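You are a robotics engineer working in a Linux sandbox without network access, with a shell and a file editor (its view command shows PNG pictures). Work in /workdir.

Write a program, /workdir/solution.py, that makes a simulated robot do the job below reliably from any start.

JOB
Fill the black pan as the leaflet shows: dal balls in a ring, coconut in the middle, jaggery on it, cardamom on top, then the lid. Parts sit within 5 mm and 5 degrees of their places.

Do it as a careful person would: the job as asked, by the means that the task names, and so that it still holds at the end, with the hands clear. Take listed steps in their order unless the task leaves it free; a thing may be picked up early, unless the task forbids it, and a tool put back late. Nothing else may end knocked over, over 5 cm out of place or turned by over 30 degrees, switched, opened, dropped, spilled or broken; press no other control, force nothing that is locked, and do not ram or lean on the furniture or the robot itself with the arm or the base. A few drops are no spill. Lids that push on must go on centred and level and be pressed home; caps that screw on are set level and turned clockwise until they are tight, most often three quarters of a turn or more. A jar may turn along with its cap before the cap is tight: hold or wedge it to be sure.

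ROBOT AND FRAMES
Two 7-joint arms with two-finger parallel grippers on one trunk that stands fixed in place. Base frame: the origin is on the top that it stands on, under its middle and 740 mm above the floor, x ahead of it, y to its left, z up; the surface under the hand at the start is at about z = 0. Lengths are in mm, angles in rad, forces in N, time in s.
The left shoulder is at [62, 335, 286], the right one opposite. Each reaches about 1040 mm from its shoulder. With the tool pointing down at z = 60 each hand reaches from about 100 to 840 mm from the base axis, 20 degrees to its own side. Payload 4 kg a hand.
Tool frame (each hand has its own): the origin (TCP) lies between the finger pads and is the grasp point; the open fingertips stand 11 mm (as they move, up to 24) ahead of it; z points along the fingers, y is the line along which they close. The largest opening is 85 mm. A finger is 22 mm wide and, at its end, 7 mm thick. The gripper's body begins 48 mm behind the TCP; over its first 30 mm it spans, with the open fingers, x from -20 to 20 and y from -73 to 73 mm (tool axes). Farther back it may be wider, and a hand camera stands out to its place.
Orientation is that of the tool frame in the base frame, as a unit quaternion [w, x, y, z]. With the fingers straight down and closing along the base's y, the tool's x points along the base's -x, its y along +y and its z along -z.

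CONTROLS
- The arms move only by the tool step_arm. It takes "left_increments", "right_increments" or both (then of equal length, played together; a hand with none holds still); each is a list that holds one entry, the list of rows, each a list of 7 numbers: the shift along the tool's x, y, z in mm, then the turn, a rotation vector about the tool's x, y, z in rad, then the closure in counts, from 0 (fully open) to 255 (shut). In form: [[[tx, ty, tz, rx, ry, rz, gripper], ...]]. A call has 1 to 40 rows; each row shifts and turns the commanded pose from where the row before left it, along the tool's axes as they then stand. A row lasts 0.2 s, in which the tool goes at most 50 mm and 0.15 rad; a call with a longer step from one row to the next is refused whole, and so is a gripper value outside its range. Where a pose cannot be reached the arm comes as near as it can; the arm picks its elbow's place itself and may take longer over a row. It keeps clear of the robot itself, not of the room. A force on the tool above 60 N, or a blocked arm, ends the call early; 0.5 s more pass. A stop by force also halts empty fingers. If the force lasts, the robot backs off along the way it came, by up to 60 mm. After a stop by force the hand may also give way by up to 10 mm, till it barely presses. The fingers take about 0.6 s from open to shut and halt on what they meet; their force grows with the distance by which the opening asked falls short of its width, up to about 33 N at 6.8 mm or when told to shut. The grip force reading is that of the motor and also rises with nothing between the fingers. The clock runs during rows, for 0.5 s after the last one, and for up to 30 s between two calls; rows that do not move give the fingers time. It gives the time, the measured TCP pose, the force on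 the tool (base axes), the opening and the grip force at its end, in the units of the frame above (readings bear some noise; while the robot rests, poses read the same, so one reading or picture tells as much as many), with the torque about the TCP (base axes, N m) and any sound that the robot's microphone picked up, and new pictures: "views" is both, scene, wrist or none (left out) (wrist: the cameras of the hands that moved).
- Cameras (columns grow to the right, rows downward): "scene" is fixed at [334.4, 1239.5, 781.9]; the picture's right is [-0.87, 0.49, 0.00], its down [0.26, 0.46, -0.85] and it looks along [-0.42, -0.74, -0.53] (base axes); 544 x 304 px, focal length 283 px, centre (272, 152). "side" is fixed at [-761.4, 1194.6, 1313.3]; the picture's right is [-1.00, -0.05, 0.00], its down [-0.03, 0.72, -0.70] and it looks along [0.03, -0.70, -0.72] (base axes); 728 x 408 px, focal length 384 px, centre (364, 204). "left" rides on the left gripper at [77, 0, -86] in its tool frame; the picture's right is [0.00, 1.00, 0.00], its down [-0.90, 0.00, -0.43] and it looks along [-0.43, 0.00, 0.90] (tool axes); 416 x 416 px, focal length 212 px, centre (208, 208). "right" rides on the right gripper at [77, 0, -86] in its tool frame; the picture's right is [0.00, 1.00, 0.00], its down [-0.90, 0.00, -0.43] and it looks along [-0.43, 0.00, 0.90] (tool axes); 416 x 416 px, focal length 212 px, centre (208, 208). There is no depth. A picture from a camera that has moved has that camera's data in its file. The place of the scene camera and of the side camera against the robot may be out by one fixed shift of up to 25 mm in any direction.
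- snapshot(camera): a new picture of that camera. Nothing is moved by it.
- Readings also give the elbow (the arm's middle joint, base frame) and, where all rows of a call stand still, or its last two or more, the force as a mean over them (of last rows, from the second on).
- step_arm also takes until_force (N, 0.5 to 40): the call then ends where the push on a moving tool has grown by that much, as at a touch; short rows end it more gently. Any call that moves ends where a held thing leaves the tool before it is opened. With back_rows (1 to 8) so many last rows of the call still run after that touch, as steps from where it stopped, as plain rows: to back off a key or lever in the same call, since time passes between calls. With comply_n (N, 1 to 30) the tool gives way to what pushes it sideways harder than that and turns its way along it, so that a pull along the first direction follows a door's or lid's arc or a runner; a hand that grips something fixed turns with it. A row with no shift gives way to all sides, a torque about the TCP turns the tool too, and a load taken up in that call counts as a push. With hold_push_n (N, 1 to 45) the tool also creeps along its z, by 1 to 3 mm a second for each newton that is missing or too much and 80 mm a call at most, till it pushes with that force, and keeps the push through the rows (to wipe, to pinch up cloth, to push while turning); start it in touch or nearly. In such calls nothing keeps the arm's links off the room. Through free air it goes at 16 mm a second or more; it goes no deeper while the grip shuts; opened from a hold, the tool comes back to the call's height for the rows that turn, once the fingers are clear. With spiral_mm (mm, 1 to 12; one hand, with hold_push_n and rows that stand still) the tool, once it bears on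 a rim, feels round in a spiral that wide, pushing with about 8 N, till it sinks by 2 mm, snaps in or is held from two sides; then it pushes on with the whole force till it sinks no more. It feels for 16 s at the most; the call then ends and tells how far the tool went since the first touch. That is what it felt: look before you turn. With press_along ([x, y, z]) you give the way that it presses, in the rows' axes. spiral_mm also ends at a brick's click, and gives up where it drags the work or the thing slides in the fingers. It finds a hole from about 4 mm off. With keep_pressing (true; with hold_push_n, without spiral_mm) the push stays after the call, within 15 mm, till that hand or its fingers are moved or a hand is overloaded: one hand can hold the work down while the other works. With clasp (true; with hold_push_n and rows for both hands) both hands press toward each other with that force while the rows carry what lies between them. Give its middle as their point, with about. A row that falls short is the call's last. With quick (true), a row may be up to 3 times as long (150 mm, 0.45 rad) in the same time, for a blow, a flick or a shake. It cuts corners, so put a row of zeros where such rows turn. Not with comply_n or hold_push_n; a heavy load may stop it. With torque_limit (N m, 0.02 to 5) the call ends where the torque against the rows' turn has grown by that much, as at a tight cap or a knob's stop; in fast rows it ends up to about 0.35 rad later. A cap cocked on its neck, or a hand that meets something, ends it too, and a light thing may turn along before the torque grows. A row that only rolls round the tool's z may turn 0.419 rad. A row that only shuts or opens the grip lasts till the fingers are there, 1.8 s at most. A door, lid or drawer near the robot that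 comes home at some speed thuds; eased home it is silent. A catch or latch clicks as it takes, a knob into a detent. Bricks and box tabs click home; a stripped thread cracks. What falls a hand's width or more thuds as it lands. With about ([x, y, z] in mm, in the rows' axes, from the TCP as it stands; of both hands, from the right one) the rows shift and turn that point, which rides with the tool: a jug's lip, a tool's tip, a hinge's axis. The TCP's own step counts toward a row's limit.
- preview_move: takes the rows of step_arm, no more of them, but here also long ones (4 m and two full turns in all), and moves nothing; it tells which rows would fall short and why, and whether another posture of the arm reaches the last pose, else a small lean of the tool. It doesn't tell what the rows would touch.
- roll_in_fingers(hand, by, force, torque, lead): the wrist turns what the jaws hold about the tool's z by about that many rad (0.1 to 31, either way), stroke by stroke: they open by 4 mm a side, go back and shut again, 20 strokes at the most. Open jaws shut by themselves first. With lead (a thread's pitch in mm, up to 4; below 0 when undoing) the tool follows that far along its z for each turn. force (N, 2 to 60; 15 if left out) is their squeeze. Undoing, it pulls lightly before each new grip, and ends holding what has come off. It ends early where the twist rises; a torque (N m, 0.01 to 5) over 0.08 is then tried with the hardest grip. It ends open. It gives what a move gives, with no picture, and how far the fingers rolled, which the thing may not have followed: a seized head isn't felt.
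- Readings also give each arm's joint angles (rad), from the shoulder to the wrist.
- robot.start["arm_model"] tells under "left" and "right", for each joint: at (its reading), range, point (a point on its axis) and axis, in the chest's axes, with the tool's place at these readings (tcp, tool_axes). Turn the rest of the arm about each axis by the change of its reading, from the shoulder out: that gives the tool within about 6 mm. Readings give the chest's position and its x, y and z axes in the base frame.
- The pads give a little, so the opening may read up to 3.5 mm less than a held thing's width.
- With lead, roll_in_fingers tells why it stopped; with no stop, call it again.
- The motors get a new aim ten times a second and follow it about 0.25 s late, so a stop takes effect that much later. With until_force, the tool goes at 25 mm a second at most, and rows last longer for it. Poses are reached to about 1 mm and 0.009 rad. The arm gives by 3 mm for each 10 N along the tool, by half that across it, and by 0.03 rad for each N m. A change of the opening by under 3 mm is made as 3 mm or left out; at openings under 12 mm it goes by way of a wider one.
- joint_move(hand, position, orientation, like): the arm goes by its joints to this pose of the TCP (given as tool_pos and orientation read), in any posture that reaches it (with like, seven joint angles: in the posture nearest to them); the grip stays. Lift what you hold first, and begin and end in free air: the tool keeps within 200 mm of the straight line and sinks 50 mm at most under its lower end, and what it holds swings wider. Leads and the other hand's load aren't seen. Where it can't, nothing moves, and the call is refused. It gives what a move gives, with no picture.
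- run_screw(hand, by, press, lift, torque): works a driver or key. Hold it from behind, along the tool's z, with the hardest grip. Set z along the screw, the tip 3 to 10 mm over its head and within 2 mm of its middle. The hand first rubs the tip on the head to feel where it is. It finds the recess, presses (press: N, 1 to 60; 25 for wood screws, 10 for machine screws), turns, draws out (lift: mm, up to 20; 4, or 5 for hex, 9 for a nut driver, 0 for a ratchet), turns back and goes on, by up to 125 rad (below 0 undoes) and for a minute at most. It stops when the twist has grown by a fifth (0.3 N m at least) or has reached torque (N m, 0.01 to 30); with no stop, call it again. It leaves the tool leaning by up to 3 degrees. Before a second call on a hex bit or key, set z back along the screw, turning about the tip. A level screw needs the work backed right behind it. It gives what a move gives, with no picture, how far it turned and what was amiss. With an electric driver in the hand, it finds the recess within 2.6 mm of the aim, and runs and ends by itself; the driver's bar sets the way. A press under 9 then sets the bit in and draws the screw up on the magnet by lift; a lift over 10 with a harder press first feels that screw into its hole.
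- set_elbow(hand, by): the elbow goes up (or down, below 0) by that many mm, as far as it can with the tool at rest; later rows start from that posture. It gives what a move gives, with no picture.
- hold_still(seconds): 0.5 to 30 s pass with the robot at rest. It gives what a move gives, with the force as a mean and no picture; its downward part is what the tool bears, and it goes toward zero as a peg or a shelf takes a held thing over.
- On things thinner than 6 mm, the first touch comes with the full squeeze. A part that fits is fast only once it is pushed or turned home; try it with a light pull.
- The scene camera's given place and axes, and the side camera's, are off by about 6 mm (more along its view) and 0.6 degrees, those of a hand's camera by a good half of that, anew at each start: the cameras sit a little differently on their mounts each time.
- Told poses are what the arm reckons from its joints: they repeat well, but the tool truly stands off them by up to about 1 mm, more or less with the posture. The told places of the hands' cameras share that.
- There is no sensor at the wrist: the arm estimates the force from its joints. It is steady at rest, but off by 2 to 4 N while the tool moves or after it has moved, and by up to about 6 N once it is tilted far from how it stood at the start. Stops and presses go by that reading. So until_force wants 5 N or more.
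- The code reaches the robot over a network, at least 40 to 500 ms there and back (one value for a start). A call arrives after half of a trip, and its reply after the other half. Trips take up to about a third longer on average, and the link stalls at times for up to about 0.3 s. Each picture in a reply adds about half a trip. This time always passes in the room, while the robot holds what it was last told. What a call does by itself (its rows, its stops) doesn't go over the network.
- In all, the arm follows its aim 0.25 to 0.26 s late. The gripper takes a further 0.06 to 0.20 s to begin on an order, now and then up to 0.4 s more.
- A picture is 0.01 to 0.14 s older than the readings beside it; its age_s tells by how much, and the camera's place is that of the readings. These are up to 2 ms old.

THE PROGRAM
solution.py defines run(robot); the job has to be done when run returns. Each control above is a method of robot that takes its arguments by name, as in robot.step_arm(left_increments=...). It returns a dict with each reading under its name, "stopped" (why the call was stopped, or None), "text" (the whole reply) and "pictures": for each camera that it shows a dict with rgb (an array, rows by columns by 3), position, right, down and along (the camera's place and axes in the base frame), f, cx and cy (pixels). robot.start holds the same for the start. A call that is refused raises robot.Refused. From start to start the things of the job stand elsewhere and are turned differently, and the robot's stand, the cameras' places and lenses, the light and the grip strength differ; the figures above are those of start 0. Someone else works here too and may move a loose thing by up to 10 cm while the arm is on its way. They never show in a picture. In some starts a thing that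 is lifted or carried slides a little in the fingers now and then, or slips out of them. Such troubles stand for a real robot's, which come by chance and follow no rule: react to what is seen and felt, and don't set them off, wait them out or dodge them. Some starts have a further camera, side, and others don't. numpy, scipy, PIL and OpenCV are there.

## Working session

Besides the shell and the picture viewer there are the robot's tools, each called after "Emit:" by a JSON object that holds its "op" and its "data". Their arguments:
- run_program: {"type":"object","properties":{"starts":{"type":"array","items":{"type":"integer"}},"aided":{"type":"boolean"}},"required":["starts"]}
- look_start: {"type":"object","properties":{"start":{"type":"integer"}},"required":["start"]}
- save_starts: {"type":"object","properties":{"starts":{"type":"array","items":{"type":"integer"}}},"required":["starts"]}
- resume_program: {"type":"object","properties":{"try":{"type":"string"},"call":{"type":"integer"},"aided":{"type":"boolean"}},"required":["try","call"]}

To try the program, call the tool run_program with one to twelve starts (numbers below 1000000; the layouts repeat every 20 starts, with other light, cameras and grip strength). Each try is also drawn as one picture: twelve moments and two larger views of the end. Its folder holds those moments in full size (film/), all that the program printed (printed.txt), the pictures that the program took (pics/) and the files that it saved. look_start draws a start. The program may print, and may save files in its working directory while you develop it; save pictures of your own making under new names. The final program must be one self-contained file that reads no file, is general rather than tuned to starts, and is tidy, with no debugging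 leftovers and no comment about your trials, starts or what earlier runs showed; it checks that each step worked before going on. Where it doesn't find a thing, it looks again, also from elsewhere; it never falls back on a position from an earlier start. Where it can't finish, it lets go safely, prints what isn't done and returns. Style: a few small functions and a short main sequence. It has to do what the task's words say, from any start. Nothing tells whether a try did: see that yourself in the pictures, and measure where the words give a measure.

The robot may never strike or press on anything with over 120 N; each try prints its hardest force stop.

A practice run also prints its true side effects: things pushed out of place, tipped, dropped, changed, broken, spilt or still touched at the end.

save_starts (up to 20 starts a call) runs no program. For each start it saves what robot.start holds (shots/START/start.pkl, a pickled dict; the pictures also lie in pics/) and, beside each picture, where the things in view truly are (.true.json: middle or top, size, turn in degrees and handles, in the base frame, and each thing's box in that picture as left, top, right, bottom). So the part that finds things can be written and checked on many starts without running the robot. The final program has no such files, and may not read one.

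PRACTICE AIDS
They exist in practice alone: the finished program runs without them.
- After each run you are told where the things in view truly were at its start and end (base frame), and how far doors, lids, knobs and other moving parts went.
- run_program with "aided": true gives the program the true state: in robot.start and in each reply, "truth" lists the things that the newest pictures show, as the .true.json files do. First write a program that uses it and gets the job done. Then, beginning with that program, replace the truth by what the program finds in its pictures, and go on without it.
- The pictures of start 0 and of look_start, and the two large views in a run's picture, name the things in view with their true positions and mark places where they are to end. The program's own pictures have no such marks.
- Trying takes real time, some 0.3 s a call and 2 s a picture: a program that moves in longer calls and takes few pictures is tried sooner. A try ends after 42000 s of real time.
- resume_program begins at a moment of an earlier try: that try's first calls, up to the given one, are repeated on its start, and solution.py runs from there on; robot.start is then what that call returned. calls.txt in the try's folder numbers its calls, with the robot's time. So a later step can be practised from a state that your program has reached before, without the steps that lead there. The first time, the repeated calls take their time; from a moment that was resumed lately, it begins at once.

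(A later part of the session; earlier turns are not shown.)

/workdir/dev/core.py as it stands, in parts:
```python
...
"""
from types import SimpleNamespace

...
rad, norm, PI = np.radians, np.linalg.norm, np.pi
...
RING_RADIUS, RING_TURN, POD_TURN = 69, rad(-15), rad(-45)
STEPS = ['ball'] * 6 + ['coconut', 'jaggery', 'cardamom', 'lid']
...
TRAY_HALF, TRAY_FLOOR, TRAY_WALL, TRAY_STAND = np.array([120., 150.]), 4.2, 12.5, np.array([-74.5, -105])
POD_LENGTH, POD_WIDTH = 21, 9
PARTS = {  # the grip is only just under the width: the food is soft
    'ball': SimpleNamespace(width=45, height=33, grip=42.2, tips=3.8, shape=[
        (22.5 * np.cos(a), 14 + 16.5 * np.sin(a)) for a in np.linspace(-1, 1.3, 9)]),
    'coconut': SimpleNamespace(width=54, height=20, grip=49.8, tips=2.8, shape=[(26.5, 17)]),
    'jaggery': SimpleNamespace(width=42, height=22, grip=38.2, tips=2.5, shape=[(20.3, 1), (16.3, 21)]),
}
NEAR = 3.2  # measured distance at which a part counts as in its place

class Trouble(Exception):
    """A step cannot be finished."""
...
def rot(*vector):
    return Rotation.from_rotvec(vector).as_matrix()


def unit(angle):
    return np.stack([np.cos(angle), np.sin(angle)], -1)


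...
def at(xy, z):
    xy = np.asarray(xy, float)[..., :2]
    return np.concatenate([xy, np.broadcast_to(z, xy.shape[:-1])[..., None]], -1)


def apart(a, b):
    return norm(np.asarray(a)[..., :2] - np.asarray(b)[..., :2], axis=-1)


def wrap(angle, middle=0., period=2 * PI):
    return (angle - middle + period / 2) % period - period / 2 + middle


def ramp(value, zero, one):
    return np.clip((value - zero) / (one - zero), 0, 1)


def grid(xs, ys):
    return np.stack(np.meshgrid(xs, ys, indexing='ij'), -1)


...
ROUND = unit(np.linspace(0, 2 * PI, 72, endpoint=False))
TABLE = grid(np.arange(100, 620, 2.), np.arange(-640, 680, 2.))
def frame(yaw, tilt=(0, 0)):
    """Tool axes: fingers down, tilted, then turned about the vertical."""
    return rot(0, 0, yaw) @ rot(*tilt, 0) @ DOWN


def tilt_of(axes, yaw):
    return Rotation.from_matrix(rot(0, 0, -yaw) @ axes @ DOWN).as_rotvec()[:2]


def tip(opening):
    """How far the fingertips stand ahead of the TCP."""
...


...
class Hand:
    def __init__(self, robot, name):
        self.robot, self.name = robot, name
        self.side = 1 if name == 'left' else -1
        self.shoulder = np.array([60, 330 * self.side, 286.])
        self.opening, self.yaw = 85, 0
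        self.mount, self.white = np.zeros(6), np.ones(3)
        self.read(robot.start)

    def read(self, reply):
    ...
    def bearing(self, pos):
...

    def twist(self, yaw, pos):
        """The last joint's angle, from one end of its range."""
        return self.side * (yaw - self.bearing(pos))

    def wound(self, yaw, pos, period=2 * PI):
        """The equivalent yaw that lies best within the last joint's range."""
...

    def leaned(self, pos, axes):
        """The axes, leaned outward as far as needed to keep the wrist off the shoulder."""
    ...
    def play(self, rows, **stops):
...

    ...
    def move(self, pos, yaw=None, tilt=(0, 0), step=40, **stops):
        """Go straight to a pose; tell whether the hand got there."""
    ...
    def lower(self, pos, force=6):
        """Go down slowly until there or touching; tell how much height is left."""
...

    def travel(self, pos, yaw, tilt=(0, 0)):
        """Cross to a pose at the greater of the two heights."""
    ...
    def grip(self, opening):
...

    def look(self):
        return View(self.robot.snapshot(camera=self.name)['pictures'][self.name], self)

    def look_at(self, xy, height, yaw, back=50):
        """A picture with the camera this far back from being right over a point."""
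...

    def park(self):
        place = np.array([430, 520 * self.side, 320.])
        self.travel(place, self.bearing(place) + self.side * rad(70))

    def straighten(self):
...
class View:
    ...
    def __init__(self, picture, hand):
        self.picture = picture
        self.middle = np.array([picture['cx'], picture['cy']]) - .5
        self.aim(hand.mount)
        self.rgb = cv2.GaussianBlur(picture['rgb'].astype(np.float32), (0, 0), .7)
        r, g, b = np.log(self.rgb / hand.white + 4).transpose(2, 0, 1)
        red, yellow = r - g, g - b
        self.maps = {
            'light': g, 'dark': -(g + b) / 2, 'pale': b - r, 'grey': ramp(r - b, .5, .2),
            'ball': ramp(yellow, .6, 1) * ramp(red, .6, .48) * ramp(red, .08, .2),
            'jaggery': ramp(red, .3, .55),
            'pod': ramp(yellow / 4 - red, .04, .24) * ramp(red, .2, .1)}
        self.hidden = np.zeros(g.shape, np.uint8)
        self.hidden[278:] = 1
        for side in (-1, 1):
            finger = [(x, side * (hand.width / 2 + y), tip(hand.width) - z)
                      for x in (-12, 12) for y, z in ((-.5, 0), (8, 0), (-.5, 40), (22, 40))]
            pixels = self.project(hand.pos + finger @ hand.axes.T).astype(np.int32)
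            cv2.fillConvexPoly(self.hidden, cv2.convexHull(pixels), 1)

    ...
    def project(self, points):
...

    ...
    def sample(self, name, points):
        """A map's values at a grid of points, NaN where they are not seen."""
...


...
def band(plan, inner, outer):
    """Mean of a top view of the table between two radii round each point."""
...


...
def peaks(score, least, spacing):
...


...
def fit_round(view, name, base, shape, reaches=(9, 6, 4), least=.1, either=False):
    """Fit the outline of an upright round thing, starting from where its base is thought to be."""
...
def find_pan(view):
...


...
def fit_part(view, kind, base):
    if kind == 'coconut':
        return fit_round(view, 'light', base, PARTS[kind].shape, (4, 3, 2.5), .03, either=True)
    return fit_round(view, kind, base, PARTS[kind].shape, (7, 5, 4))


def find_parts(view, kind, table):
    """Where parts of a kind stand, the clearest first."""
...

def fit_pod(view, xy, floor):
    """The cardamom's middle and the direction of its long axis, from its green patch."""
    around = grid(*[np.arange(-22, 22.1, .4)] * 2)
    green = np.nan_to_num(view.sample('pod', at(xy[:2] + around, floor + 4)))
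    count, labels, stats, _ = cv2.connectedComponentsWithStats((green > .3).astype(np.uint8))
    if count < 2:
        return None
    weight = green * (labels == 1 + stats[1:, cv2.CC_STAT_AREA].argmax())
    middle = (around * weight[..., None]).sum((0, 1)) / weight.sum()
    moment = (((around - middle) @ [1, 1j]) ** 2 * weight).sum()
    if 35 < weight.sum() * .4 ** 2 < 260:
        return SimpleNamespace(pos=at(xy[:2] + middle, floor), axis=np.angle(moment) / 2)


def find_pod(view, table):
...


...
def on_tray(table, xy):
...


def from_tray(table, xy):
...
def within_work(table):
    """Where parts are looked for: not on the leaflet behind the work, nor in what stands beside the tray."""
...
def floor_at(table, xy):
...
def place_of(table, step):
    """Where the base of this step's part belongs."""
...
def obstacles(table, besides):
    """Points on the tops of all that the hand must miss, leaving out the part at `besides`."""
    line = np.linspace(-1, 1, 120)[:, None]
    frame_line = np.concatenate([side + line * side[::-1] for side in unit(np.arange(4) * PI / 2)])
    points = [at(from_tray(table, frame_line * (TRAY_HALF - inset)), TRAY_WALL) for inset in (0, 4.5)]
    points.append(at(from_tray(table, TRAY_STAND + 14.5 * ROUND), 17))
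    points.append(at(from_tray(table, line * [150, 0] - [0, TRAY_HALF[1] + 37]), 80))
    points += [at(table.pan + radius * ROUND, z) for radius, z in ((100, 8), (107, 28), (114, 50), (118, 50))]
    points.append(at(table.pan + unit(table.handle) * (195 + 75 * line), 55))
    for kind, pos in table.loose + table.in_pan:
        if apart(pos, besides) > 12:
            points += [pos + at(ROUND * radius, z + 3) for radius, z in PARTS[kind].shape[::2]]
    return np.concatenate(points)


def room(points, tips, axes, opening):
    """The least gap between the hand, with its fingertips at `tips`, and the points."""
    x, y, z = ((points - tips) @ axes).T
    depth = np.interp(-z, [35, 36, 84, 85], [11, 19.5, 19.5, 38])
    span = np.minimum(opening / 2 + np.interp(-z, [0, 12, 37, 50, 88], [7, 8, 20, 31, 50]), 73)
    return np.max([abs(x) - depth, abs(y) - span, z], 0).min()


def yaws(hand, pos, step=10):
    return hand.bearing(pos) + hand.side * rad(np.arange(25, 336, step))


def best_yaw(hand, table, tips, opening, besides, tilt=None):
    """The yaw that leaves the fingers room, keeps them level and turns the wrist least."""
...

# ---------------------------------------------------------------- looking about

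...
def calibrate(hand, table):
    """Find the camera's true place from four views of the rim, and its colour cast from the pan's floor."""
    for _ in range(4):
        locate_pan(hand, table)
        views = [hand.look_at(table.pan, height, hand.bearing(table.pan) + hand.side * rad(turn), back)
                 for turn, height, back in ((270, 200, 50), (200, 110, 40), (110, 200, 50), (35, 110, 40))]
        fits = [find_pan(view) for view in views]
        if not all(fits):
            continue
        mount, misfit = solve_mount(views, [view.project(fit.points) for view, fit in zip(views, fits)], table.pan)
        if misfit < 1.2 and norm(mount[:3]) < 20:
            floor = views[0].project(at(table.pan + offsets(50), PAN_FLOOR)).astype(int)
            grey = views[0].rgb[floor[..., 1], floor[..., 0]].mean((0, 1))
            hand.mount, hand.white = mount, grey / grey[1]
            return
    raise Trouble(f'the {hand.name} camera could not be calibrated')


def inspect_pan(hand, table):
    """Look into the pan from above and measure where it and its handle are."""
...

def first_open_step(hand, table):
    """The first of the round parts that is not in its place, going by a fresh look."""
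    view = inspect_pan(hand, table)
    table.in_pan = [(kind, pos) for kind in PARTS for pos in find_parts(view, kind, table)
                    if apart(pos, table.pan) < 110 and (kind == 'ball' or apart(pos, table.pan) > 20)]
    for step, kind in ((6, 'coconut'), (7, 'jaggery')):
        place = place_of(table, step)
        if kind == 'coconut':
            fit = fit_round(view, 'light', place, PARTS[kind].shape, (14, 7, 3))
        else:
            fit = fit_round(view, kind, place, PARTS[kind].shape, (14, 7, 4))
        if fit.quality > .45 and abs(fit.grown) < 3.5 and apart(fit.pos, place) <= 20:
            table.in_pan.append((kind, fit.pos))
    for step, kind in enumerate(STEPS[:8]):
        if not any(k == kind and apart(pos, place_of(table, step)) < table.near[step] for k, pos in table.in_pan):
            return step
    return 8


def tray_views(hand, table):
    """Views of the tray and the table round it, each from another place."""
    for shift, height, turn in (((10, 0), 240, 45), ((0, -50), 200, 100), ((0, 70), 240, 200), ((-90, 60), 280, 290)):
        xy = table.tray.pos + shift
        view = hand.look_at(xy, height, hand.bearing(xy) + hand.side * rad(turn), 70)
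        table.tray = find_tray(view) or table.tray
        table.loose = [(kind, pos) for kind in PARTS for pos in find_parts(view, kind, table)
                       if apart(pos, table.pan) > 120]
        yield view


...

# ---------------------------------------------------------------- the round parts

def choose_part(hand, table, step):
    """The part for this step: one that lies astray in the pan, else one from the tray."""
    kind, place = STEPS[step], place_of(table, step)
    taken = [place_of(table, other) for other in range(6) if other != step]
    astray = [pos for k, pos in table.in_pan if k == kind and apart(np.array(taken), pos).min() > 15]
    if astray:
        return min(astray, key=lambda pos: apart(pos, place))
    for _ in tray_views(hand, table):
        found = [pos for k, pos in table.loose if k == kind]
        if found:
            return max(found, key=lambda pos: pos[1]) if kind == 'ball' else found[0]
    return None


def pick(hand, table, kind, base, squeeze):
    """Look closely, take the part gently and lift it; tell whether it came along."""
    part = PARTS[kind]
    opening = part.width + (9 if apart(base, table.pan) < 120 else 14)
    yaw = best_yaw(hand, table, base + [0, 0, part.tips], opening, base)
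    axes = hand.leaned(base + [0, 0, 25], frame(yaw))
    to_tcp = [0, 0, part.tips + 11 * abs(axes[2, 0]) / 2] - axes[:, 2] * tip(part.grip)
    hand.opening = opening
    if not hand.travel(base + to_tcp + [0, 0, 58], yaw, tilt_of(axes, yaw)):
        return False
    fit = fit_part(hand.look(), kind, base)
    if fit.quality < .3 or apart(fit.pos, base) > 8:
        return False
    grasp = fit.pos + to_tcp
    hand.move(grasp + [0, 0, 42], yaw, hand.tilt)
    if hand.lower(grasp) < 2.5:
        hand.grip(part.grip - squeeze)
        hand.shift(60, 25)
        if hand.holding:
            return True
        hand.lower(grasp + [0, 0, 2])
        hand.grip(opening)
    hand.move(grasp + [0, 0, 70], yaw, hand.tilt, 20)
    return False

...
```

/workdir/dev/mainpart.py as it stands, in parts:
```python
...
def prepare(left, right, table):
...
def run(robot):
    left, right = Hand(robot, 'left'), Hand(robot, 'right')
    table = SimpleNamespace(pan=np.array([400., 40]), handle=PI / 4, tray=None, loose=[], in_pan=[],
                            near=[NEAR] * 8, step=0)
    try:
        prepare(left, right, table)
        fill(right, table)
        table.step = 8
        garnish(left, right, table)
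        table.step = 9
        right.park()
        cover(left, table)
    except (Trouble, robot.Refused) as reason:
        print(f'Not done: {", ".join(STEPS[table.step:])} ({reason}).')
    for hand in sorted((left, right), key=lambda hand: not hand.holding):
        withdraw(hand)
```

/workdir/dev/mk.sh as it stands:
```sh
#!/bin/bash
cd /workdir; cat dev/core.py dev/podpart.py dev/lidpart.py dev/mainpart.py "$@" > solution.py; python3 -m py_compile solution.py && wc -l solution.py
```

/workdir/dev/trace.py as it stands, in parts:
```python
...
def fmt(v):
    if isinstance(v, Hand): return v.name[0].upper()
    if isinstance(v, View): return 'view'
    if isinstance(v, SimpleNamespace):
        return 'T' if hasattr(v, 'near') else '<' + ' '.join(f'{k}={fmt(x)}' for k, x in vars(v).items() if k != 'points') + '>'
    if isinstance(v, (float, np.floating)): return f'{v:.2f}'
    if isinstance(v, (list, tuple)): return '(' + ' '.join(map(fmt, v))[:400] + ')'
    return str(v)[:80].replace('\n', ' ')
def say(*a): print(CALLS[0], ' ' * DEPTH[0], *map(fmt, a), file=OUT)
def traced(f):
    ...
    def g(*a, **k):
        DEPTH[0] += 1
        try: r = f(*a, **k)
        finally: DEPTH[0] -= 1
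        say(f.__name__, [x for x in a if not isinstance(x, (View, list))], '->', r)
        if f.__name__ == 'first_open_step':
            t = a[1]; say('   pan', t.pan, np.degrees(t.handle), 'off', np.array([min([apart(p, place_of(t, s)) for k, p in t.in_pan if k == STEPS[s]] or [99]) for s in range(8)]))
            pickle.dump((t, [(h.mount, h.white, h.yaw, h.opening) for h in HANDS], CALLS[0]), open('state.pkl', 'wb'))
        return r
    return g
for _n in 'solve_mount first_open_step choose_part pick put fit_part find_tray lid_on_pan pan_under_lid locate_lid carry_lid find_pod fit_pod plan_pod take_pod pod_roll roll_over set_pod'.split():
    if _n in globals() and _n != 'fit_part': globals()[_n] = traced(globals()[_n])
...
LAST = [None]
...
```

```bash
cd /workdir && python3 - <<'E'
import re
s=open('dev/core.py').read()
def rep(a,b,cnt=1):
    global s
    assert s.count(a)>=1,a
    s=s.replace(a,b)
rep("from types import SimpleNamespace","from itertools import product\nfrom types import SimpleNamespace")
rep("grip=49.8, tips=2.8, shape=[(26.5, 17)])","grip=47.9, tips=2.8, shape=[(26.5, 1), (26.5, 17)])")
rep("NEAR = 3.2  # measured distance at which a part counts as in its place",
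    "NEAR, NEAR_ENOUGH = 3.2, 4.4  # measured miss allowed for a part just set down, and for one that was accepted")
rep("self.mount, self.white = np.zeros(6), np.ones(3)","self.mount, self.floor_colour = np.zeros(6), np.full(3, 70.)")
rep("np.log(self.rgb / hand.white + 4)","np.log(self.rgb * hand.floor_colour[1] / hand.floor_colour + 4)")
rep("""            'jaggery': ramp(red, .3, .55),
""","""            'coconut': ramp(r - b, .5, .2) * ramp(g - np.log(hand.floor_colour[1] + 4), .3, .6),
            'jaggery': ramp(red, .3, .55),
""")
rep("""            grey = views[0].rgb[floor[..., 1], floor[..., 0]].mean((0, 1))
            hand.mount, hand.white = mount, grey / grey[1]
""","""            hand.mount, hand.floor_colour = mount, views[0].rgb[floor[..., 1], floor[..., 0]].mean((0, 1))
""")
rep("""    def look(self):
""","""    def loaded(self):
        \"\"\"Whether something is held; the force reading flickers, so it is asked more than once.\"\"\"
        for _ in range(2):
            if not self.holding:
                self.play([np.zeros(6)])
        return self.holding

    def look(self):
""")
rep("""        self.travel(place, self.bearing(place) + self.side * rad(70))
""","""        if norm(self.pos - place) > 10:
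            self.travel(place, self.bearing(place) + self.side * rad(70))
""")
rep("fit_round(view, 'light', base, PARTS[kind].shape, (4, 3, 2.5)","fit_round(view, 'light', base, PARTS[kind].shape[1:], (4, 3, 2.5)")
rep("fit_round(view, 'light', place, PARTS[kind].shape, (14, 7, 3))","fit_round(view, 'light', place, PARTS[kind].shape[1:], (14, 7, 3))")
rep("""def fit_pod(view, xy, floor):""",'''def find_stray(view, kind, table, region):
    """A patch of a part's colour that no upright part accounts for."""
    score = band(view.sample(kind, at(TABLE, 25)), 0, 8) * region
    for other, pos in table.loose + table.in_pan:
        score[apart(TABLE, pos) < 36 * (other == kind)] = 0
    return next(peaks(score, .8, 40), None)


def fit_toppled(views, kind, xy, floor):
    """Middle and upward axis of a part that lies anyhow, from its outlines in several views."""
    part, outlines = PARTS[kind], []
    cloud = np.concatenate([at(ROUND * radius, z - part.height / 2) for radius, z in part.shape])
    for view in views:
        mask = cv2.morphologyEx(((view.maps[kind] > .5) > view.hidden).astype(np.uint8), cv2.MORPH_OPEN, np.ones((7, 7)))
        count, labels, _, middles = cv2.connectedComponentsWithStats(mask)
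        if count > 1:
            nearest = 1 + apart(middles[1:], view.project(at(xy, 25))).argmin()
            outlines.append((view, (np.argwhere(labels == nearest)[:, ::-1] @ ROUND.T).max(0)))
    if len(outlines) < 2:
        return None

    def misfit(x):
        points = x[:3] + cloud @ rot(*x[3:], 0).T
        gaps = [(view.project(points) @ ROUND.T).max(0) - outline for view, outline in outlines]
        return np.concatenate(gaps + [np.full(8, points[:, 2].min() - floor - 1)])
    best = min((least_squares(misfit, np.r_[xy, 25, tilt * direction], loss='soft_l1', x_scale=[1, 1, 1, .05, .05], max_nfev=25)
                for tilt in (.4, 1.5, 2.8) for direction in ROUND[::18]), key=lambda fit: fit.cost)
    axis = rot(*best.x[3:], 0)[:, 2]
    if kind != 'jaggery':
        axis = axis * np.sign(axis[2])
    if apart(best.x, xy) < 30:
        return SimpleNamespace(pos=best.x[:3], tilt=np.arccos(axis[2]), towards=np.arctan2(axis[1], axis[0]))


def fit_pod(view, xy, floor):''')
rep("""    points.append(at(from_tray(table, line * [150, 0] - [0, TRAY_HALF[1] + 37]), 80))
""","""    points += [at(from_tray(table, line * [150, 0] - [0, TRAY_HALF[1] + gap]), z) for gap, z in ((37, 80), (65, 115))]
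""")
rep("""    return np.max([abs(x) - depth, abs(y) - span, z], 0).min()
""","""    camera = np.max([abs(x - 77) - 25, abs(y) - 25, z + 80], 0)
    return min(np.max([abs(x) - depth, abs(y) - span, z], 0).min(), camera.min())
""")
a=s.index("def yaws(hand"); b=s.index("# ---------------------------------------------------------------- looking about")
s=s[:a]+'''def best_yaw(hand, table, tips, opening, besides, tilt=None, extra=lambda yaw: 0):
    """The yaw that leaves the fingers room, keeps them level and turns the wrist least."""
    points = obstacles(table, besides)

    def cost(yaw):
        axes = hand.leaned(tips + [0, 0, 20], frame(yaw)) if tilt is None else frame(yaw, tilt)
        gap = min(room(points, tips, axes, opening), 8)
        return 20 * abs(axes[2, 1]) + abs(hand.twist(yaw, tips) - rad(70)) - gap + extra(yaw)
    return min(hand.bearing(tips) + hand.side * rad(np.arange(25, 336, 10)), key=cost)


'''+s[b:]
a=s.index("def first_open_step"); b=s.index("def tray_views")
s=s[:a]+'''def survey_pan(hand, table):
    """Note what stands upright in the pan and what lies there toppled."""
    view = inspect_pan(hand, table)
    table.in_pan = [(kind, pos) for kind in PARTS for pos in find_parts(view, kind, table)
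                    if 20 * (kind != 'ball') <= apart(pos, table.pan) < 110]
    for step, name, reaches in ((6, 'light', (14, 7, 3)), (7, 'jaggery', (14, 7, 4))):
        kind, place = STEPS[step], place_of(table, step)
        fit = fit_round(view, name, place, PARTS[kind].shape[step == 6:], reaches)
        if fit.quality > .45 and abs(fit.grown) < 3.5 and apart(fit.pos, place) < 20:
            table.in_pan.append((kind, fit.pos))
    strays = [(kind, find_stray(view, kind, table, apart(TABLE, table.pan) < 106)) for kind in PARTS]
    table.strays = [(kind, xy) for kind, xy in strays if xy is not None]
    return view


def miss(table, step):
    """How far this step's part is from its place."""
    return min([apart(pos, place_of(table, step)) for kind, pos in table.in_pan if kind == STEPS[step]], default=np.inf)


'''+s[b:]
a=s.index("# ---------------------------------------------------------------- the round parts")
s=s[:a]+'''# ---------------------------------------------------------------- the round parts

def grasp(hand, pos, widths):
    """Go down round a thing, close to one width after another until it is felt, and lift it."""
    opening = hand.opening
    if hand.lower(pos) < 2.5:
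        for width in widths:
            hand.grip(width)
            if hand.loaded():
                break
    hand.move(at(hand.pos, max(pos[2] + 40, 92)), hand.yaw, hand.tilt, 20)
    if hand.opening < opening and hand.loaded():
        return True
    hand.grip(opening)
    return False


def pick(hand, table, kind, base, squeeze=0.):
    """Look closely and take an upright part gently; tell whether it came along."""
    part = PARTS[kind]
    hand.opening = part.width + (9 if apart(base, table.pan) < 120 else 14)
    yaw = best_yaw(hand, table, base + [0, 0, part.tips], hand.opening, base)
    axes = hand.leaned(base + [0, 0, 25], frame(yaw))
    to_tcp = [0, 0, part.tips + 11 * abs(axes[2, 0]) / 2] - axes[:, 2] * tip(part.grip)
    if not hand.travel(base + to_tcp + [0, 0, 58], yaw, tilt_of(axes, yaw)):
        return False
    fit = fit_part(hand.look(), kind, base)
    if fit.quality < .3 or apart(fit.pos, base) > 8:
        return False
    hand.move(fit.pos + to_tcp + [0, 0, 50], yaw, hand.tilt)
    return grasp(hand, fit.pos + to_tcp, [part.grip - squeeze])


def set_aside(hand, table, ahead, height, pitch=0.):
    """Lay what is held on a free spot of the tray, pitched about the line between the fingers.

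    Its middle is `ahead` of the TCP and is let go at `height` over the tray's floor.
    """
    spots = from_tray(table, grid([40, -10, 80], [108, 55, 0, -55]).reshape(-1, 2))
    spot = max(spots, key=lambda xy: min([apart(xy, pos) for _, pos in table.loose] + [70]))
    yaw = hand.bearing(spot) + hand.side * rad(120)
    target = at(spot, TRAY_FLOOR + height) - ahead * frame(yaw, (0, pitch))[:, 2]
    hand.travel(at(target, 110), yaw, (0, pitch))
    hand.lower(target)
    hand.grip(hand.width + 8)
    hand.shift(70)


def set_upright(hand, table, kind, xy):
    """Study a part from three sides; if it has toppled, move it to the tray and stand it up."""
    part, floor = PARTS[kind], floor_at(table, xy)
    views = [hand.look_at(xy, 140, hand.bearing(xy) + hand.side * rad(turn), back)
             for turn, back in ((50, 90), (170, 90), (290, 90))]
    lying = fit_toppled(views, kind, xy, floor)
    if lying is None or (lying.tilt < rad(15) and not table.strays):
        return False
    tips = at(lying.pos, max(lying.pos[2] - 10, floor + part.tips))
    hand.opening = part.width + 10
    yaw = best_yaw(hand, table, tips, hand.opening, tips,
                   extra=lambda yaw: 25 * np.sin(lying.tilt) * abs(wrap(yaw - lying.towards - PI)))
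    hand.travel(at(tips, 110), yaw)
    if grasp(hand, tips + [0, 0, tip(part.grip)], [part.grip, part.grip - 3.5]):
        ahead = tip(part.grip) - (lying.pos[2] - tips[2])
        set_aside(hand, table, ahead, part.width / 2 + 2, min(lying.tilt, rad(64)))
    return True


def choose_part(hand, table, step):
    """The part for this step: one that stands astray in the pan, else one from the tray."""
    kind, place = STEPS[step], place_of(table, step)
    taken = np.array([place_of(table, other) for other in range(6) if other != step])
    astray = [pos for k, pos in table.in_pan if k == kind and apart(taken, pos).min() > 15]
    if astray:
        return min(astray, key=lambda pos: apart(pos, place))
    for view in tray_views(hand, table):
        found = [pos for k, pos in table.loose if k == kind]
        if found:
            return max(found, key=lambda pos: pos[1]) if kind == 'ball' else found[0]
        off_tray = (abs(on_tray(table, TABLE)) > TRAY_HALF + 10).any(-1)
        region = within_work(table) & (TABLE[..., 1] < table.pan[1]) & (off_tray | (kind != 'coconut'))
        xy = find_stray(view, kind, table, region)
        if xy is not None:
            table.strays = [(kind, xy)]
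            set_upright(hand, table, kind, xy)
            break
    return None


def pan_stands_still(hand, table):
    """Look past what is held; if the pan has been moved, note its new place."""
    fit = find_pan(hand.look())
    if not fit or apart(fit.pos, table.pan) < 4:
        return True
    table.in_pan = [(kind, pos + at(fit.pos[:2] - table.pan, 0)) for kind, pos in table.in_pan]
    table.pan = fit.pos[:2]
    return False


def put(hand, table, step, source):
    """Carry the held part low to its place and set it down."""
    part, tilt, lean = PARTS[STEPS[step]], hand.tilt, abs(hand.axes[2, 0])
    for _ in range(3):
        tips = place_of(table, step) + [0, 0, part.tips + 11 * lean / 2 + .6]
        yaw = best_yaw(hand, table, tips, part.width + 6, source, tilt)
        target = tips - frame(yaw, tilt)[:, 2] * tip(part.grip)
        hand.travel(at(target, max(hand.pos[2], target[2] + 40)), yaw, tilt)
        if pan_stands_still(hand, table):
            break
    if hand.loaded() and hand.lower(target) > 12:
        hand.move(at(hand.pos, 115), hand.yaw, hand.tilt, 20)
        return set_aside(hand, table, 0, tip(part.grip) + part.tips + 2)
    hand.grip(part.width + 6)
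    hand.move(at(hand.pos, 115), hand.yaw, hand.tilt, 20)


def fill(hand, table):
    """Put in balls, coconut and jaggery, checking all of them after each one."""
    tries, slips, step = [0] * 8, [0] * 8, None
    while True:
        view = survey_pan(hand, table)
        step = next((other for other in range(8)
                     if miss(table, other) > (NEAR if other == step and tries[step] < 3 else NEAR_ENOUGH)), None)
        if step is None:
            return view
        table.step, kind = step, STEPS[step]
        tries[step] += 1
        if tries[step] > 10:
            raise Trouble(f'the {kind} could not be brought to its place')
        if table.strays and tries[step] % 3 and set_upright(hand, table, *table.strays[0]):
            continue
        base = choose_part(hand, table, step)
        if base is None:
            continue
        if kind == 'jaggery' and tries[step] > 1 and base[2] < 10 and set_upright(hand, table, kind, base[:2]):
            continue
        if pick(hand, table, kind, base, min(.4 * slips[step], 1.2)):
            put(hand, table, step, base)
        else:
            slips[step] += 1
'''
open('dev/core.py','w').write(s)
E
cat > dev/podpart.py <<'E'


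# ---------------------------------------------------------------- the cardamom

def pod_from_above(hand, table, xy):
    """The cardamom near this point, measured with the camera right over it."""
    in_pan = apart(xy, table.pan) < 120
    view = hand.look_at(xy, 100 if in_pan else 145, hand.bearing(xy) + hand.side * rad(70), 0)
    for _ in range(2):
        pod = fit_pod(view, xy, place_of(table, 8)[2] if apart(xy, table.pan) < 18 else floor_at(table, xy))
        if pod is None:
            break
        xy = pod.pos
    return pod


def locate_pod(hand, table, pan_view):
    for view in chain([pan_view], tray_views(hand, table)):
        pod = find_pod(view, table)
        if pod and (pod := pod_from_above(hand, table, pod.pos)):
            return pod
    return None


def plan_pinch(hands, table, pod, turns):
    """The best way to pinch the cardamom with room for the hand; a turn of 0 takes it across its waist."""
    points, plans = obstacles(table, pod.pos), []
    points = points[apart(points, pod.pos) < 130]
    for hand, turn in product(hands, turns):
        yaw = hand.wound(pod.axis + turn, pod.pos)
        if abs(hand.twist(yaw, pod.pos) - PI) > rad(168) or apart(pod.pos, hand.shoulder) > 715:
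            continue
        axes = hand.leaned(pod.pos + [0, 0, 25], frame(yaw))
        opening = np.hypot(POD_LENGTH * np.sin(turn), POD_WIDTH * np.cos(turn)) + 8
        slant = abs(axes[2, :2]) @ [11, opening / 2]
        for shift, rise in product((0, 3, -3, 5.5, -5.5, 8, -8), (0, TRAY_WALL - TRAY_FLOOR, 13)):
            tips = pod.pos + at(shift * unit(yaw), rise + .8 + slant / 2)
            gap = room(points, tips + [0, 0, 4], axes, opening)
            cost = (2 * rise + 4 * slant + .6 * abs(shift) + 6 * abs(np.sin(turn)) + 6 * abs(np.sin(2 * turn))
                    + 6 * (hand.side > 0) + 5 * max(3.5 - gap, 0) + abs(hand.twist(yaw, tips) - rad(100)) / 5)
            plans.append(SimpleNamespace(hand=hand, pos=tips - axes[:, 2] * tip(POD_WIDTH), yaw=yaw, tilt=tilt_of(axes, yaw),
                                         opening=opening, gap=gap, cost=cost, square=abs(np.sin(turn)) < .1 and shift == rise == 0))
    return min(plans, key=lambda plan: plan.cost, default=None)


def pinch(plan):
    plan.hand.opening = plan.opening
    plan.hand.travel(at(plan.pos, max(plan.pos[2] + 30, 115)), plan.yaw, plan.tilt)
    return grasp(plan.hand, plan.pos, [width for width in (19.3, 15, 5.5) if width < plan.opening - 6])


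def ridge_direction(right, left, table):
    """Show the held cardamom end-on to the other camera; the angle of its ridge from upright."""
    holding, viewing = (-PI / 2, (0, rad(43))), (PI / 2, (0, rad(47)))
    right.travel(at(from_tray(table, (60, 30)), 150), *holding)
    pod, axes = right.pos + POD_AHEAD * right.axes[:, 2], frame(*viewing)
    place = pod - axes @ [77, 0, -36]
    left.travel(place - 90 * axes[:, 2], *viewing)
    left.move(place, *viewing, step=25)
    view = left.look()
    left.move(place - 90 * axes[:, 2], *viewing)
    left.park()
    around = grid(*[np.arange(-12, 12.1, .25)] * 2)
    weight = 1. * (view.sample('pod', pod + around @ [-right.axes[:, 2], right.axes[:, 1]]) > .4)
    if weight.sum() * .25 ** 2 < 25:
        return None
    points = around @ [1, 1j]
    points = points - (points * weight).sum() / weight.sum()
    return np.angle((points ** 3 * weight).sum()) / 3, view, pod


def roll_over(hand, table, side):
    """Lay the cardamom down, take it by its ends and pitch it back onto its belly."""
    set_aside(hand, table, POD_AHEAD, 5)
    ridge = hand.yaw + side * PI / 2
    pod = pod_from_above(hand, table, hand.pos)
    plan = pod and plan_pinch([hand], table, pod, [wrap(PI / 2, ridge + PI - pod.axis, PI)])
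    if plan and pinch(plan):
        set_aside(hand, table, POD_AHEAD, 13.5, rad(66))


def put_pod(hand, table):
    """Lay the held cardamom on the jaggery; tell whether it was still held when let go."""
    for _ in range(3):
        jaggery = [pos for kind, pos in table.in_pan if kind == 'jaggery']
        target = at(np.mean([place_of(table, 8)] + jaggery, 0), place_of(table, 8)[2] + tip(POD_WIDTH) + 1.5)
        hand.travel(target + [0, 0, 25], hand.wound(table.handle + POD_TURN, target, PI))
        if pan_stands_still(hand, table):
            break
    held = hand.loaded() and hand.lower(target) < 3
    hand.grip(15)
    hand.shift(30, 10)
    return held


def garnish(left, right, table):
    """Bring the cardamom upright onto the jaggery, checking all that lies under it each time."""
    upright = False
    for attempt in range(16):
        left.park()
        pod = locate_pod(right, table, fill(right, table))
        table.step = 8
        if pod is None:
            continue
        upright = upright and apart(pod.pos, table.pan) < 10
        turn = abs(wrap(pod.axis - table.handle - POD_TURN, 0, PI))
        if upright and apart(pod.pos, table.pan) < NEAR and turn < rad(min(2.5 + attempt / 5, 4.5)):
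            return
        plan = plan_pinch([right, left], table, pod, rad(np.arange(0, 360, 15)))
        if plan.hand is left:
            right.park()
        if not pinch(plan):
            continue
        if not (plan.square and plan.hand is right):
            set_aside(plan.hand, table, POD_AHEAD, 5)
            continue
        side = 0 if upright else ridge_side(right, left, table)
        if side == 0:
            upright = put_pod(right, table)
        else:
            roll_over(right, table, side)
    raise Trouble('the cardamom could not be brought to its place')
E
sed -i 's/^from itertools import product/from itertools import chain, product/; s/^POD_LENGTH, POD_WIDTH = 21, 9/POD_LENGTH, POD_WIDTH, POD_AHEAD = 21, 9, 20.5/' dev/core.py
python3 - <<'E'
s=open('/workdir/dev/mainpart.py').read()
s=s.replace("""tray=None, loose=[], in_pan=[],
                            near=[NEAR] * 8, step=0)""","tray=None, loose=[], in_pan=[], strays=[], step=0)")
s=s.replace("""        fill(right, table)
        table.step = 8
""","")
open('/workdir/dev/mainpart.py','w').write(s)
s=open('/workdir/dev/trace.py').read()
s=s.replace("hasattr(v, 'near')","hasattr(v, 'strays')").replace("f.__name__ == 'first_open_step'","f.__name__ == 'survey_pan'")
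s=s.replace("""np.array([min([apart(p, place_of(t, s)) for k, p in t.in_pan if k == STEPS[s]] or [99]) for s in range(8)]))""","""np.array([min(99, miss(t, s)) for s in range(8)]), t.strays or '')""")
s=s.replace("h.white","h.floor_colour")
s=s.replace("""        say(f.__name__, [x""","""        if f.__name__ != 'survey_pan': say(f.__name__, [x""")
s=s.replace("'solve_mount first_open_step choose_part pick put fit_part find_tray lid_on_pan pan_under_lid locate_lid carry_lid find_pod fit_pod plan_pod take_pod pod_roll roll_over set_pod'","'solve_mount survey_pan choose_part pick put lid_on_pan pan_under_lid locate_lid carry_lid pod_from_above plan_pinch ridge_side roll_over put_pod set_aside fit_toppled'")
s=s.replace("open('state.pkl', 'wb')","open(f'state{CALLS[0]}.pkl', 'wb')")
open('/workdir/dev/trace.py','w').write(s)
E
cat > dev/tail_v.py <<'E'


def dev_run(robot):
    left, right = Hand(robot, 'left'), Hand(robot, 'right')
    table = SimpleNamespace(pan=np.array([400., 40]), handle=PI / 4, tray=None, loose=[], in_pan=[], strays=[], step=0)
    prepare(left, right, table)
    view = fill(right, table)
    log, rng = [], np.random.default_rng(1)
    def truth():
        t = [t for t in LAST[0].get('truth', []) if 'cardamom' in t['name']]
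        return (t[0]['centre'], t[0]['yaw'], t[0]['tilt']) if t else None
    for k in range(9):
        left.park()
        pod = locate_pod(right, table, view) if k == 0 else (pod_from_above(right, table, from_tray(table, (40, 108))) or locate_pod(right, table, view))
        before = truth(); say('TRUTH', str(before))
        if pod is None: break
        plan = plan_pinch([right, left], table, pod, rad(np.arange(0, 360, 15)))
        if plan.hand is left: right.park()
        if not pinch(plan): continue
        if not (plan.square and plan.hand is right):
            set_aside(plan.hand, table, POD_AHEAD, 5); continue
        w = right.width
        lk = left.look; got = {}
        def look():
            v = lk(); got.update(view=v, truth=truth(), pos=right.pos, axes=right.axes, w=w, before=before, mount=left.mount, col=left.floor_colour, lpos=left.pos, laxes=left.axes); return v
        left.look = look
        r = ridge_direction(right, left, table); del left.look
        got['pic'] = got.pop('view').picture
        side = rng.choice([-1, 1]); got['side'] = side
        log.append(got); pickle.dump(log, open('v.pkl', 'wb'))
        say('V', str(got['truth']), w, r and np.degrees(r[0]), 'side', side)
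        roll_over(right, table, side)
    right.park()
E
dev/mk.sh dev/trace.py dev/tail_v.py
```

```text
1071 solution.py
```

Emit:
{"op": "run_program", "data": {"starts": [36,33], "aided": true}}

```text
start 36: the program ran to its end; ended at 832 s after 413 calls; force stops 1, the hardest at 60 N; side effects: none; picture: runs/024_start36/film.png
truly, at the start (base frame, mm): black puran pan middle [338.0, 203.0, 25.0], turned -91.0 degrees; dal ball middle [233.0, -60.0, 21.0], turned 90.0 degrees; dal ball middle [233.0, -135.0, 21.0], turned 140.0 degrees; dal ball middle [308.0, -60.0, 21.0], turned -170.0 degrees; dal ball middle [308.0, -135.0, 21.0], turned -120.0 degrees; dal ball middle [383.0, -60.0, 21.0], turned -70.0 degrees; dal ball middle [383.0, -135.0, 21.0], turned -20.0 degrees; coconut cake middle [373.0, -235.0, 14.0], turned 90.0 degrees; jaggery block middle [286.0, -212.0, 15.0], turned 90.0 degrees; large cardamom middle [251.0, -321.0, 4.0], turned 73.0 degrees; glass lid middle [298.0, 459.0, 34.0], turned -91.0 degrees; ingredient tray middle [308.0, -160.0, 9.0], turned -90.0 degrees; puran leaflet middle [574.0, 33.0, 133.0], turned -91.0 degrees; orange t-shirt middle [327.0, -468.0, 36.0], its own corners (two of the hem, then the upper outer ends) [[323.0, -389.0, 5.0], [331.0, -461.0, 5.0], [229.0, -517.0, 5.0], [404.0, -413.0, 5.0]], the middle of its top edge [305.0, -552.0, 9.0], 21% lying open; washing basket middle [318.0, -465.0, 40.0], turned -180.0 degrees
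truly, at the end (base frame, mm): black puran pan middle [338.0, 203.0, 25.0], turned -91.0 degrees; dal ball middle [241.0, 205.0, 22.0], turned 64.0 degrees; dal ball middle [359.0, 134.0, 22.0], turned 129.0 degrees; dal ball middle [242.0, 135.0, 22.0], turned -70.0 degrees; dal ball middle [360.0, 201.0, 22.0], turned -50.0 degrees; dal ball middle [301.0, 102.0, 22.0], turned -80.0 degrees; coconut cake middle [302.0, 168.0, 15.0], turned 136.0 degrees; jaggery block middle [302.0, 168.0, 36.0], turned 127.0 degrees; large cardamom middle [328.0, -47.0, 8.0], turned 126.0 degrees; glass lid middle [298.0, 459.0, 34.0], turned -91.0 degrees; ingredient tray middle [306.0, -165.0, 9.0], turned -89.0 degrees; orange t-shirt middle [329.0, -483.0, 36.0], its own corners (two of the hem, then the upper outer ends) [[323.0, -404.0, 5.0], [332.0, -476.0, 5.0], [231.0, -533.0, 5.0], [405.0, -427.0, 5.0]], the middle of its top edge [307.0, -567.0, 9.0], 21% lying open; washing basket middle [319.0, -480.0, 40.0], turned -179.0 degrees; puran leaflet middle [574.0, 33.0, 133.0], turned -91.0 degrees; red napkin middle [343.0, 679.0, 15.0], its own corners [[310.0, 650.0, 1.0], [253.0, 709.0, 7.0], [312.0, 740.0, 3.0], [435.0, 583.0, 1.0]], 33% lying open; order tray middle [248.0, -320.0, -174.0], turned -90.0 degrees
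truly, parts that move: poli box left back ear turns from 90 (shut) to 0 (open) degrees: 0 at the start, 0 to 0 on the way, 0 at the end; poli box left lid wing turns from 90 (shut) to 0 (open) degrees: 0 at the start, 0 to 0 on the way, 0 at the end; poli box left side turns from 90 (shut) to 0 (open) degrees: 0 at the start, 0 to 0 on the way, 0 at the end

start 33: the program crashed; ended at 558 s after 319 calls; force stops 1, the hardest at 60 N; side effects: puran pod is still touched; picture: runs/024_start33/film.png
truly, at the start (base frame, mm): black puran pan middle [408.0, -7.0, 25.0], turned -92.0 degrees; dal ball middle [283.0, -260.0, 21.0], turned 90.0 degrees; dal ball middle [283.0, -335.0, 21.0], turned 140.0 degrees; dal ball middle [358.0, -260.0, 21.0], turned -170.0 degrees; dal ball middle [358.0, -335.0, 21.0], turned -120.0 degrees; dal ball middle [433.0, -260.0, 21.0], turned -70.0 degrees; dal ball middle [433.0, -335.0, 21.0], turned -20.0 degrees; coconut cake middle [423.0, -435.0, 14.0], turned 90.0 degrees; jaggery block middle [336.0, -412.0, 15.0], turned 90.0 degrees; large cardamom middle [249.0, -525.0, 4.0], turned 100.0 degrees; glass lid middle [373.0, 250.0, 34.0], turned -92.0 degrees; orange t-shirt middle [377.0, -668.0, 36.0], its own corners (two of the hem, then the upper outer ends) [[373.0, -589.0, 5.0], [381.0, -661.0, 5.0], [279.0, -717.0, 5.0], [454.0, -613.0, 5.0]], the middle of its top edge [355.0, -752.0, 9.0], 21% lying open; ingredient tray middle [358.0, -360.0, 9.0], turned -90.0 degrees; washing basket middle [368.0, -665.0, 40.0], turned 180.0 degrees; puran leaflet middle [641.0, -181.0, 133.0], turned -92.0 degrees
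truly, at the end (base frame, mm): black puran pan middle [408.0, -7.0, 25.0], turned -92.0 degrees; dal ball middle [433.0, -8.0, 22.0], turned 144.0 degrees; dal ball middle [309.0, -74.0, 22.0], turned -174.0 degrees; dal ball middle [370.0, -109.0, 22.0], turned -143.0 degrees; dal ball middle [312.0, -2.0, 22.0], turned -58.0 degrees; dal ball middle [427.0, -75.0, 22.0], turned -24.0 degrees; coconut cake middle [372.0, -39.0, 15.0], turned 90.0 degrees; jaggery block middle [372.0, -41.0, 36.0], turned 149.0 degrees; large cardamom middle [398.0, -253.0, 71.0], turned 163.0 degrees; glass lid middle [373.0, 250.0, 34.0], turned -92.0 degrees; ingredient tray middle [358.0, -360.0, 9.0], turned -90.0 degrees; puran leaflet middle [641.0, -181.0, 133.0], turned -92.0 degrees; red napkin middle [393.0, 479.0, 15.0], its own corners [[360.0, 449.0, 1.0], [303.0, 509.0, 7.0], [362.0, 540.0, 3.0], [485.0, 383.0, 1.0]], 33% lying open; washing basket middle [368.0, -665.0, 40.0], turned 180.0 degrees; orange t-shirt middle [377.0, -668.0, 36.0], its own corners (two of the hem, then the upper outer ends) [[373.0, -589.0, 5.0], [381.0, -661.0, 5.0], [279.0, -717.0, 5.0], [454.0, -613.0, 5.0]], the middle of its top edge [355.0, -752.0, 9.0], 21% lying open
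Traceback (most recent call last):
  File "solution.py", line 1038, in run
    (globals().get('dev_run') or _run)(R)
    ~~~~~~~~~~~~~~~~~~~~~~~~~~~~~~~~~~^^^
  File "solution.py", line 1070, in dev_run
    roll_over(right, table, side)
    ~~~~~~~~~^^^^^^^^^^^^^^^^^^^^
  File "solution.py", line 1007, in g
    try: r = f(*a, **k)
             ~^^^^^^^^^
  File "solution.py", line 839, in roll_over
    set_aside(hand, table, POD_AHEAD, 13.5, rad(66))
    ~~~~~~~~~^^^^^^^^^^^^^^^^^^^^^^^^^^^^^^^^^^^^^^^
  File "solution.py", line 1007, in g
    try: r = f(*a, **k)
             ~^^^^^^^^^
  File "solution.py", line 664, in set_aside
    hand.travel(at(target, 110), yaw, (0, pitch))
    ~~~~~~~~~~~^^^^^^^^^^^^^^^^^^^^^^^^^^^^^^^^^^
  File "solution.py", line 174, in travel
    arrived = self.move(at(pos, height), yaw, tilt)
  File "solution.py", line 1030, in __move
    r = _move(s, pos, *a, **k)
  File "solution.py", line 154, in move
    stopped = self.play(self.rows_to(pos, yaw, tilt, step), **stops)
  File "solution.py", line 135, in play
    reply = self.robot.step_arm(**{self.name + '_increments': [rows]}, **stops)
  File "solution.py", line 1023, in g
    r = f(**k); CALLS[0] += 1; g.last = LAST[0] = r
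Refused: row 14 steps farther than a row can; nothing moved
```

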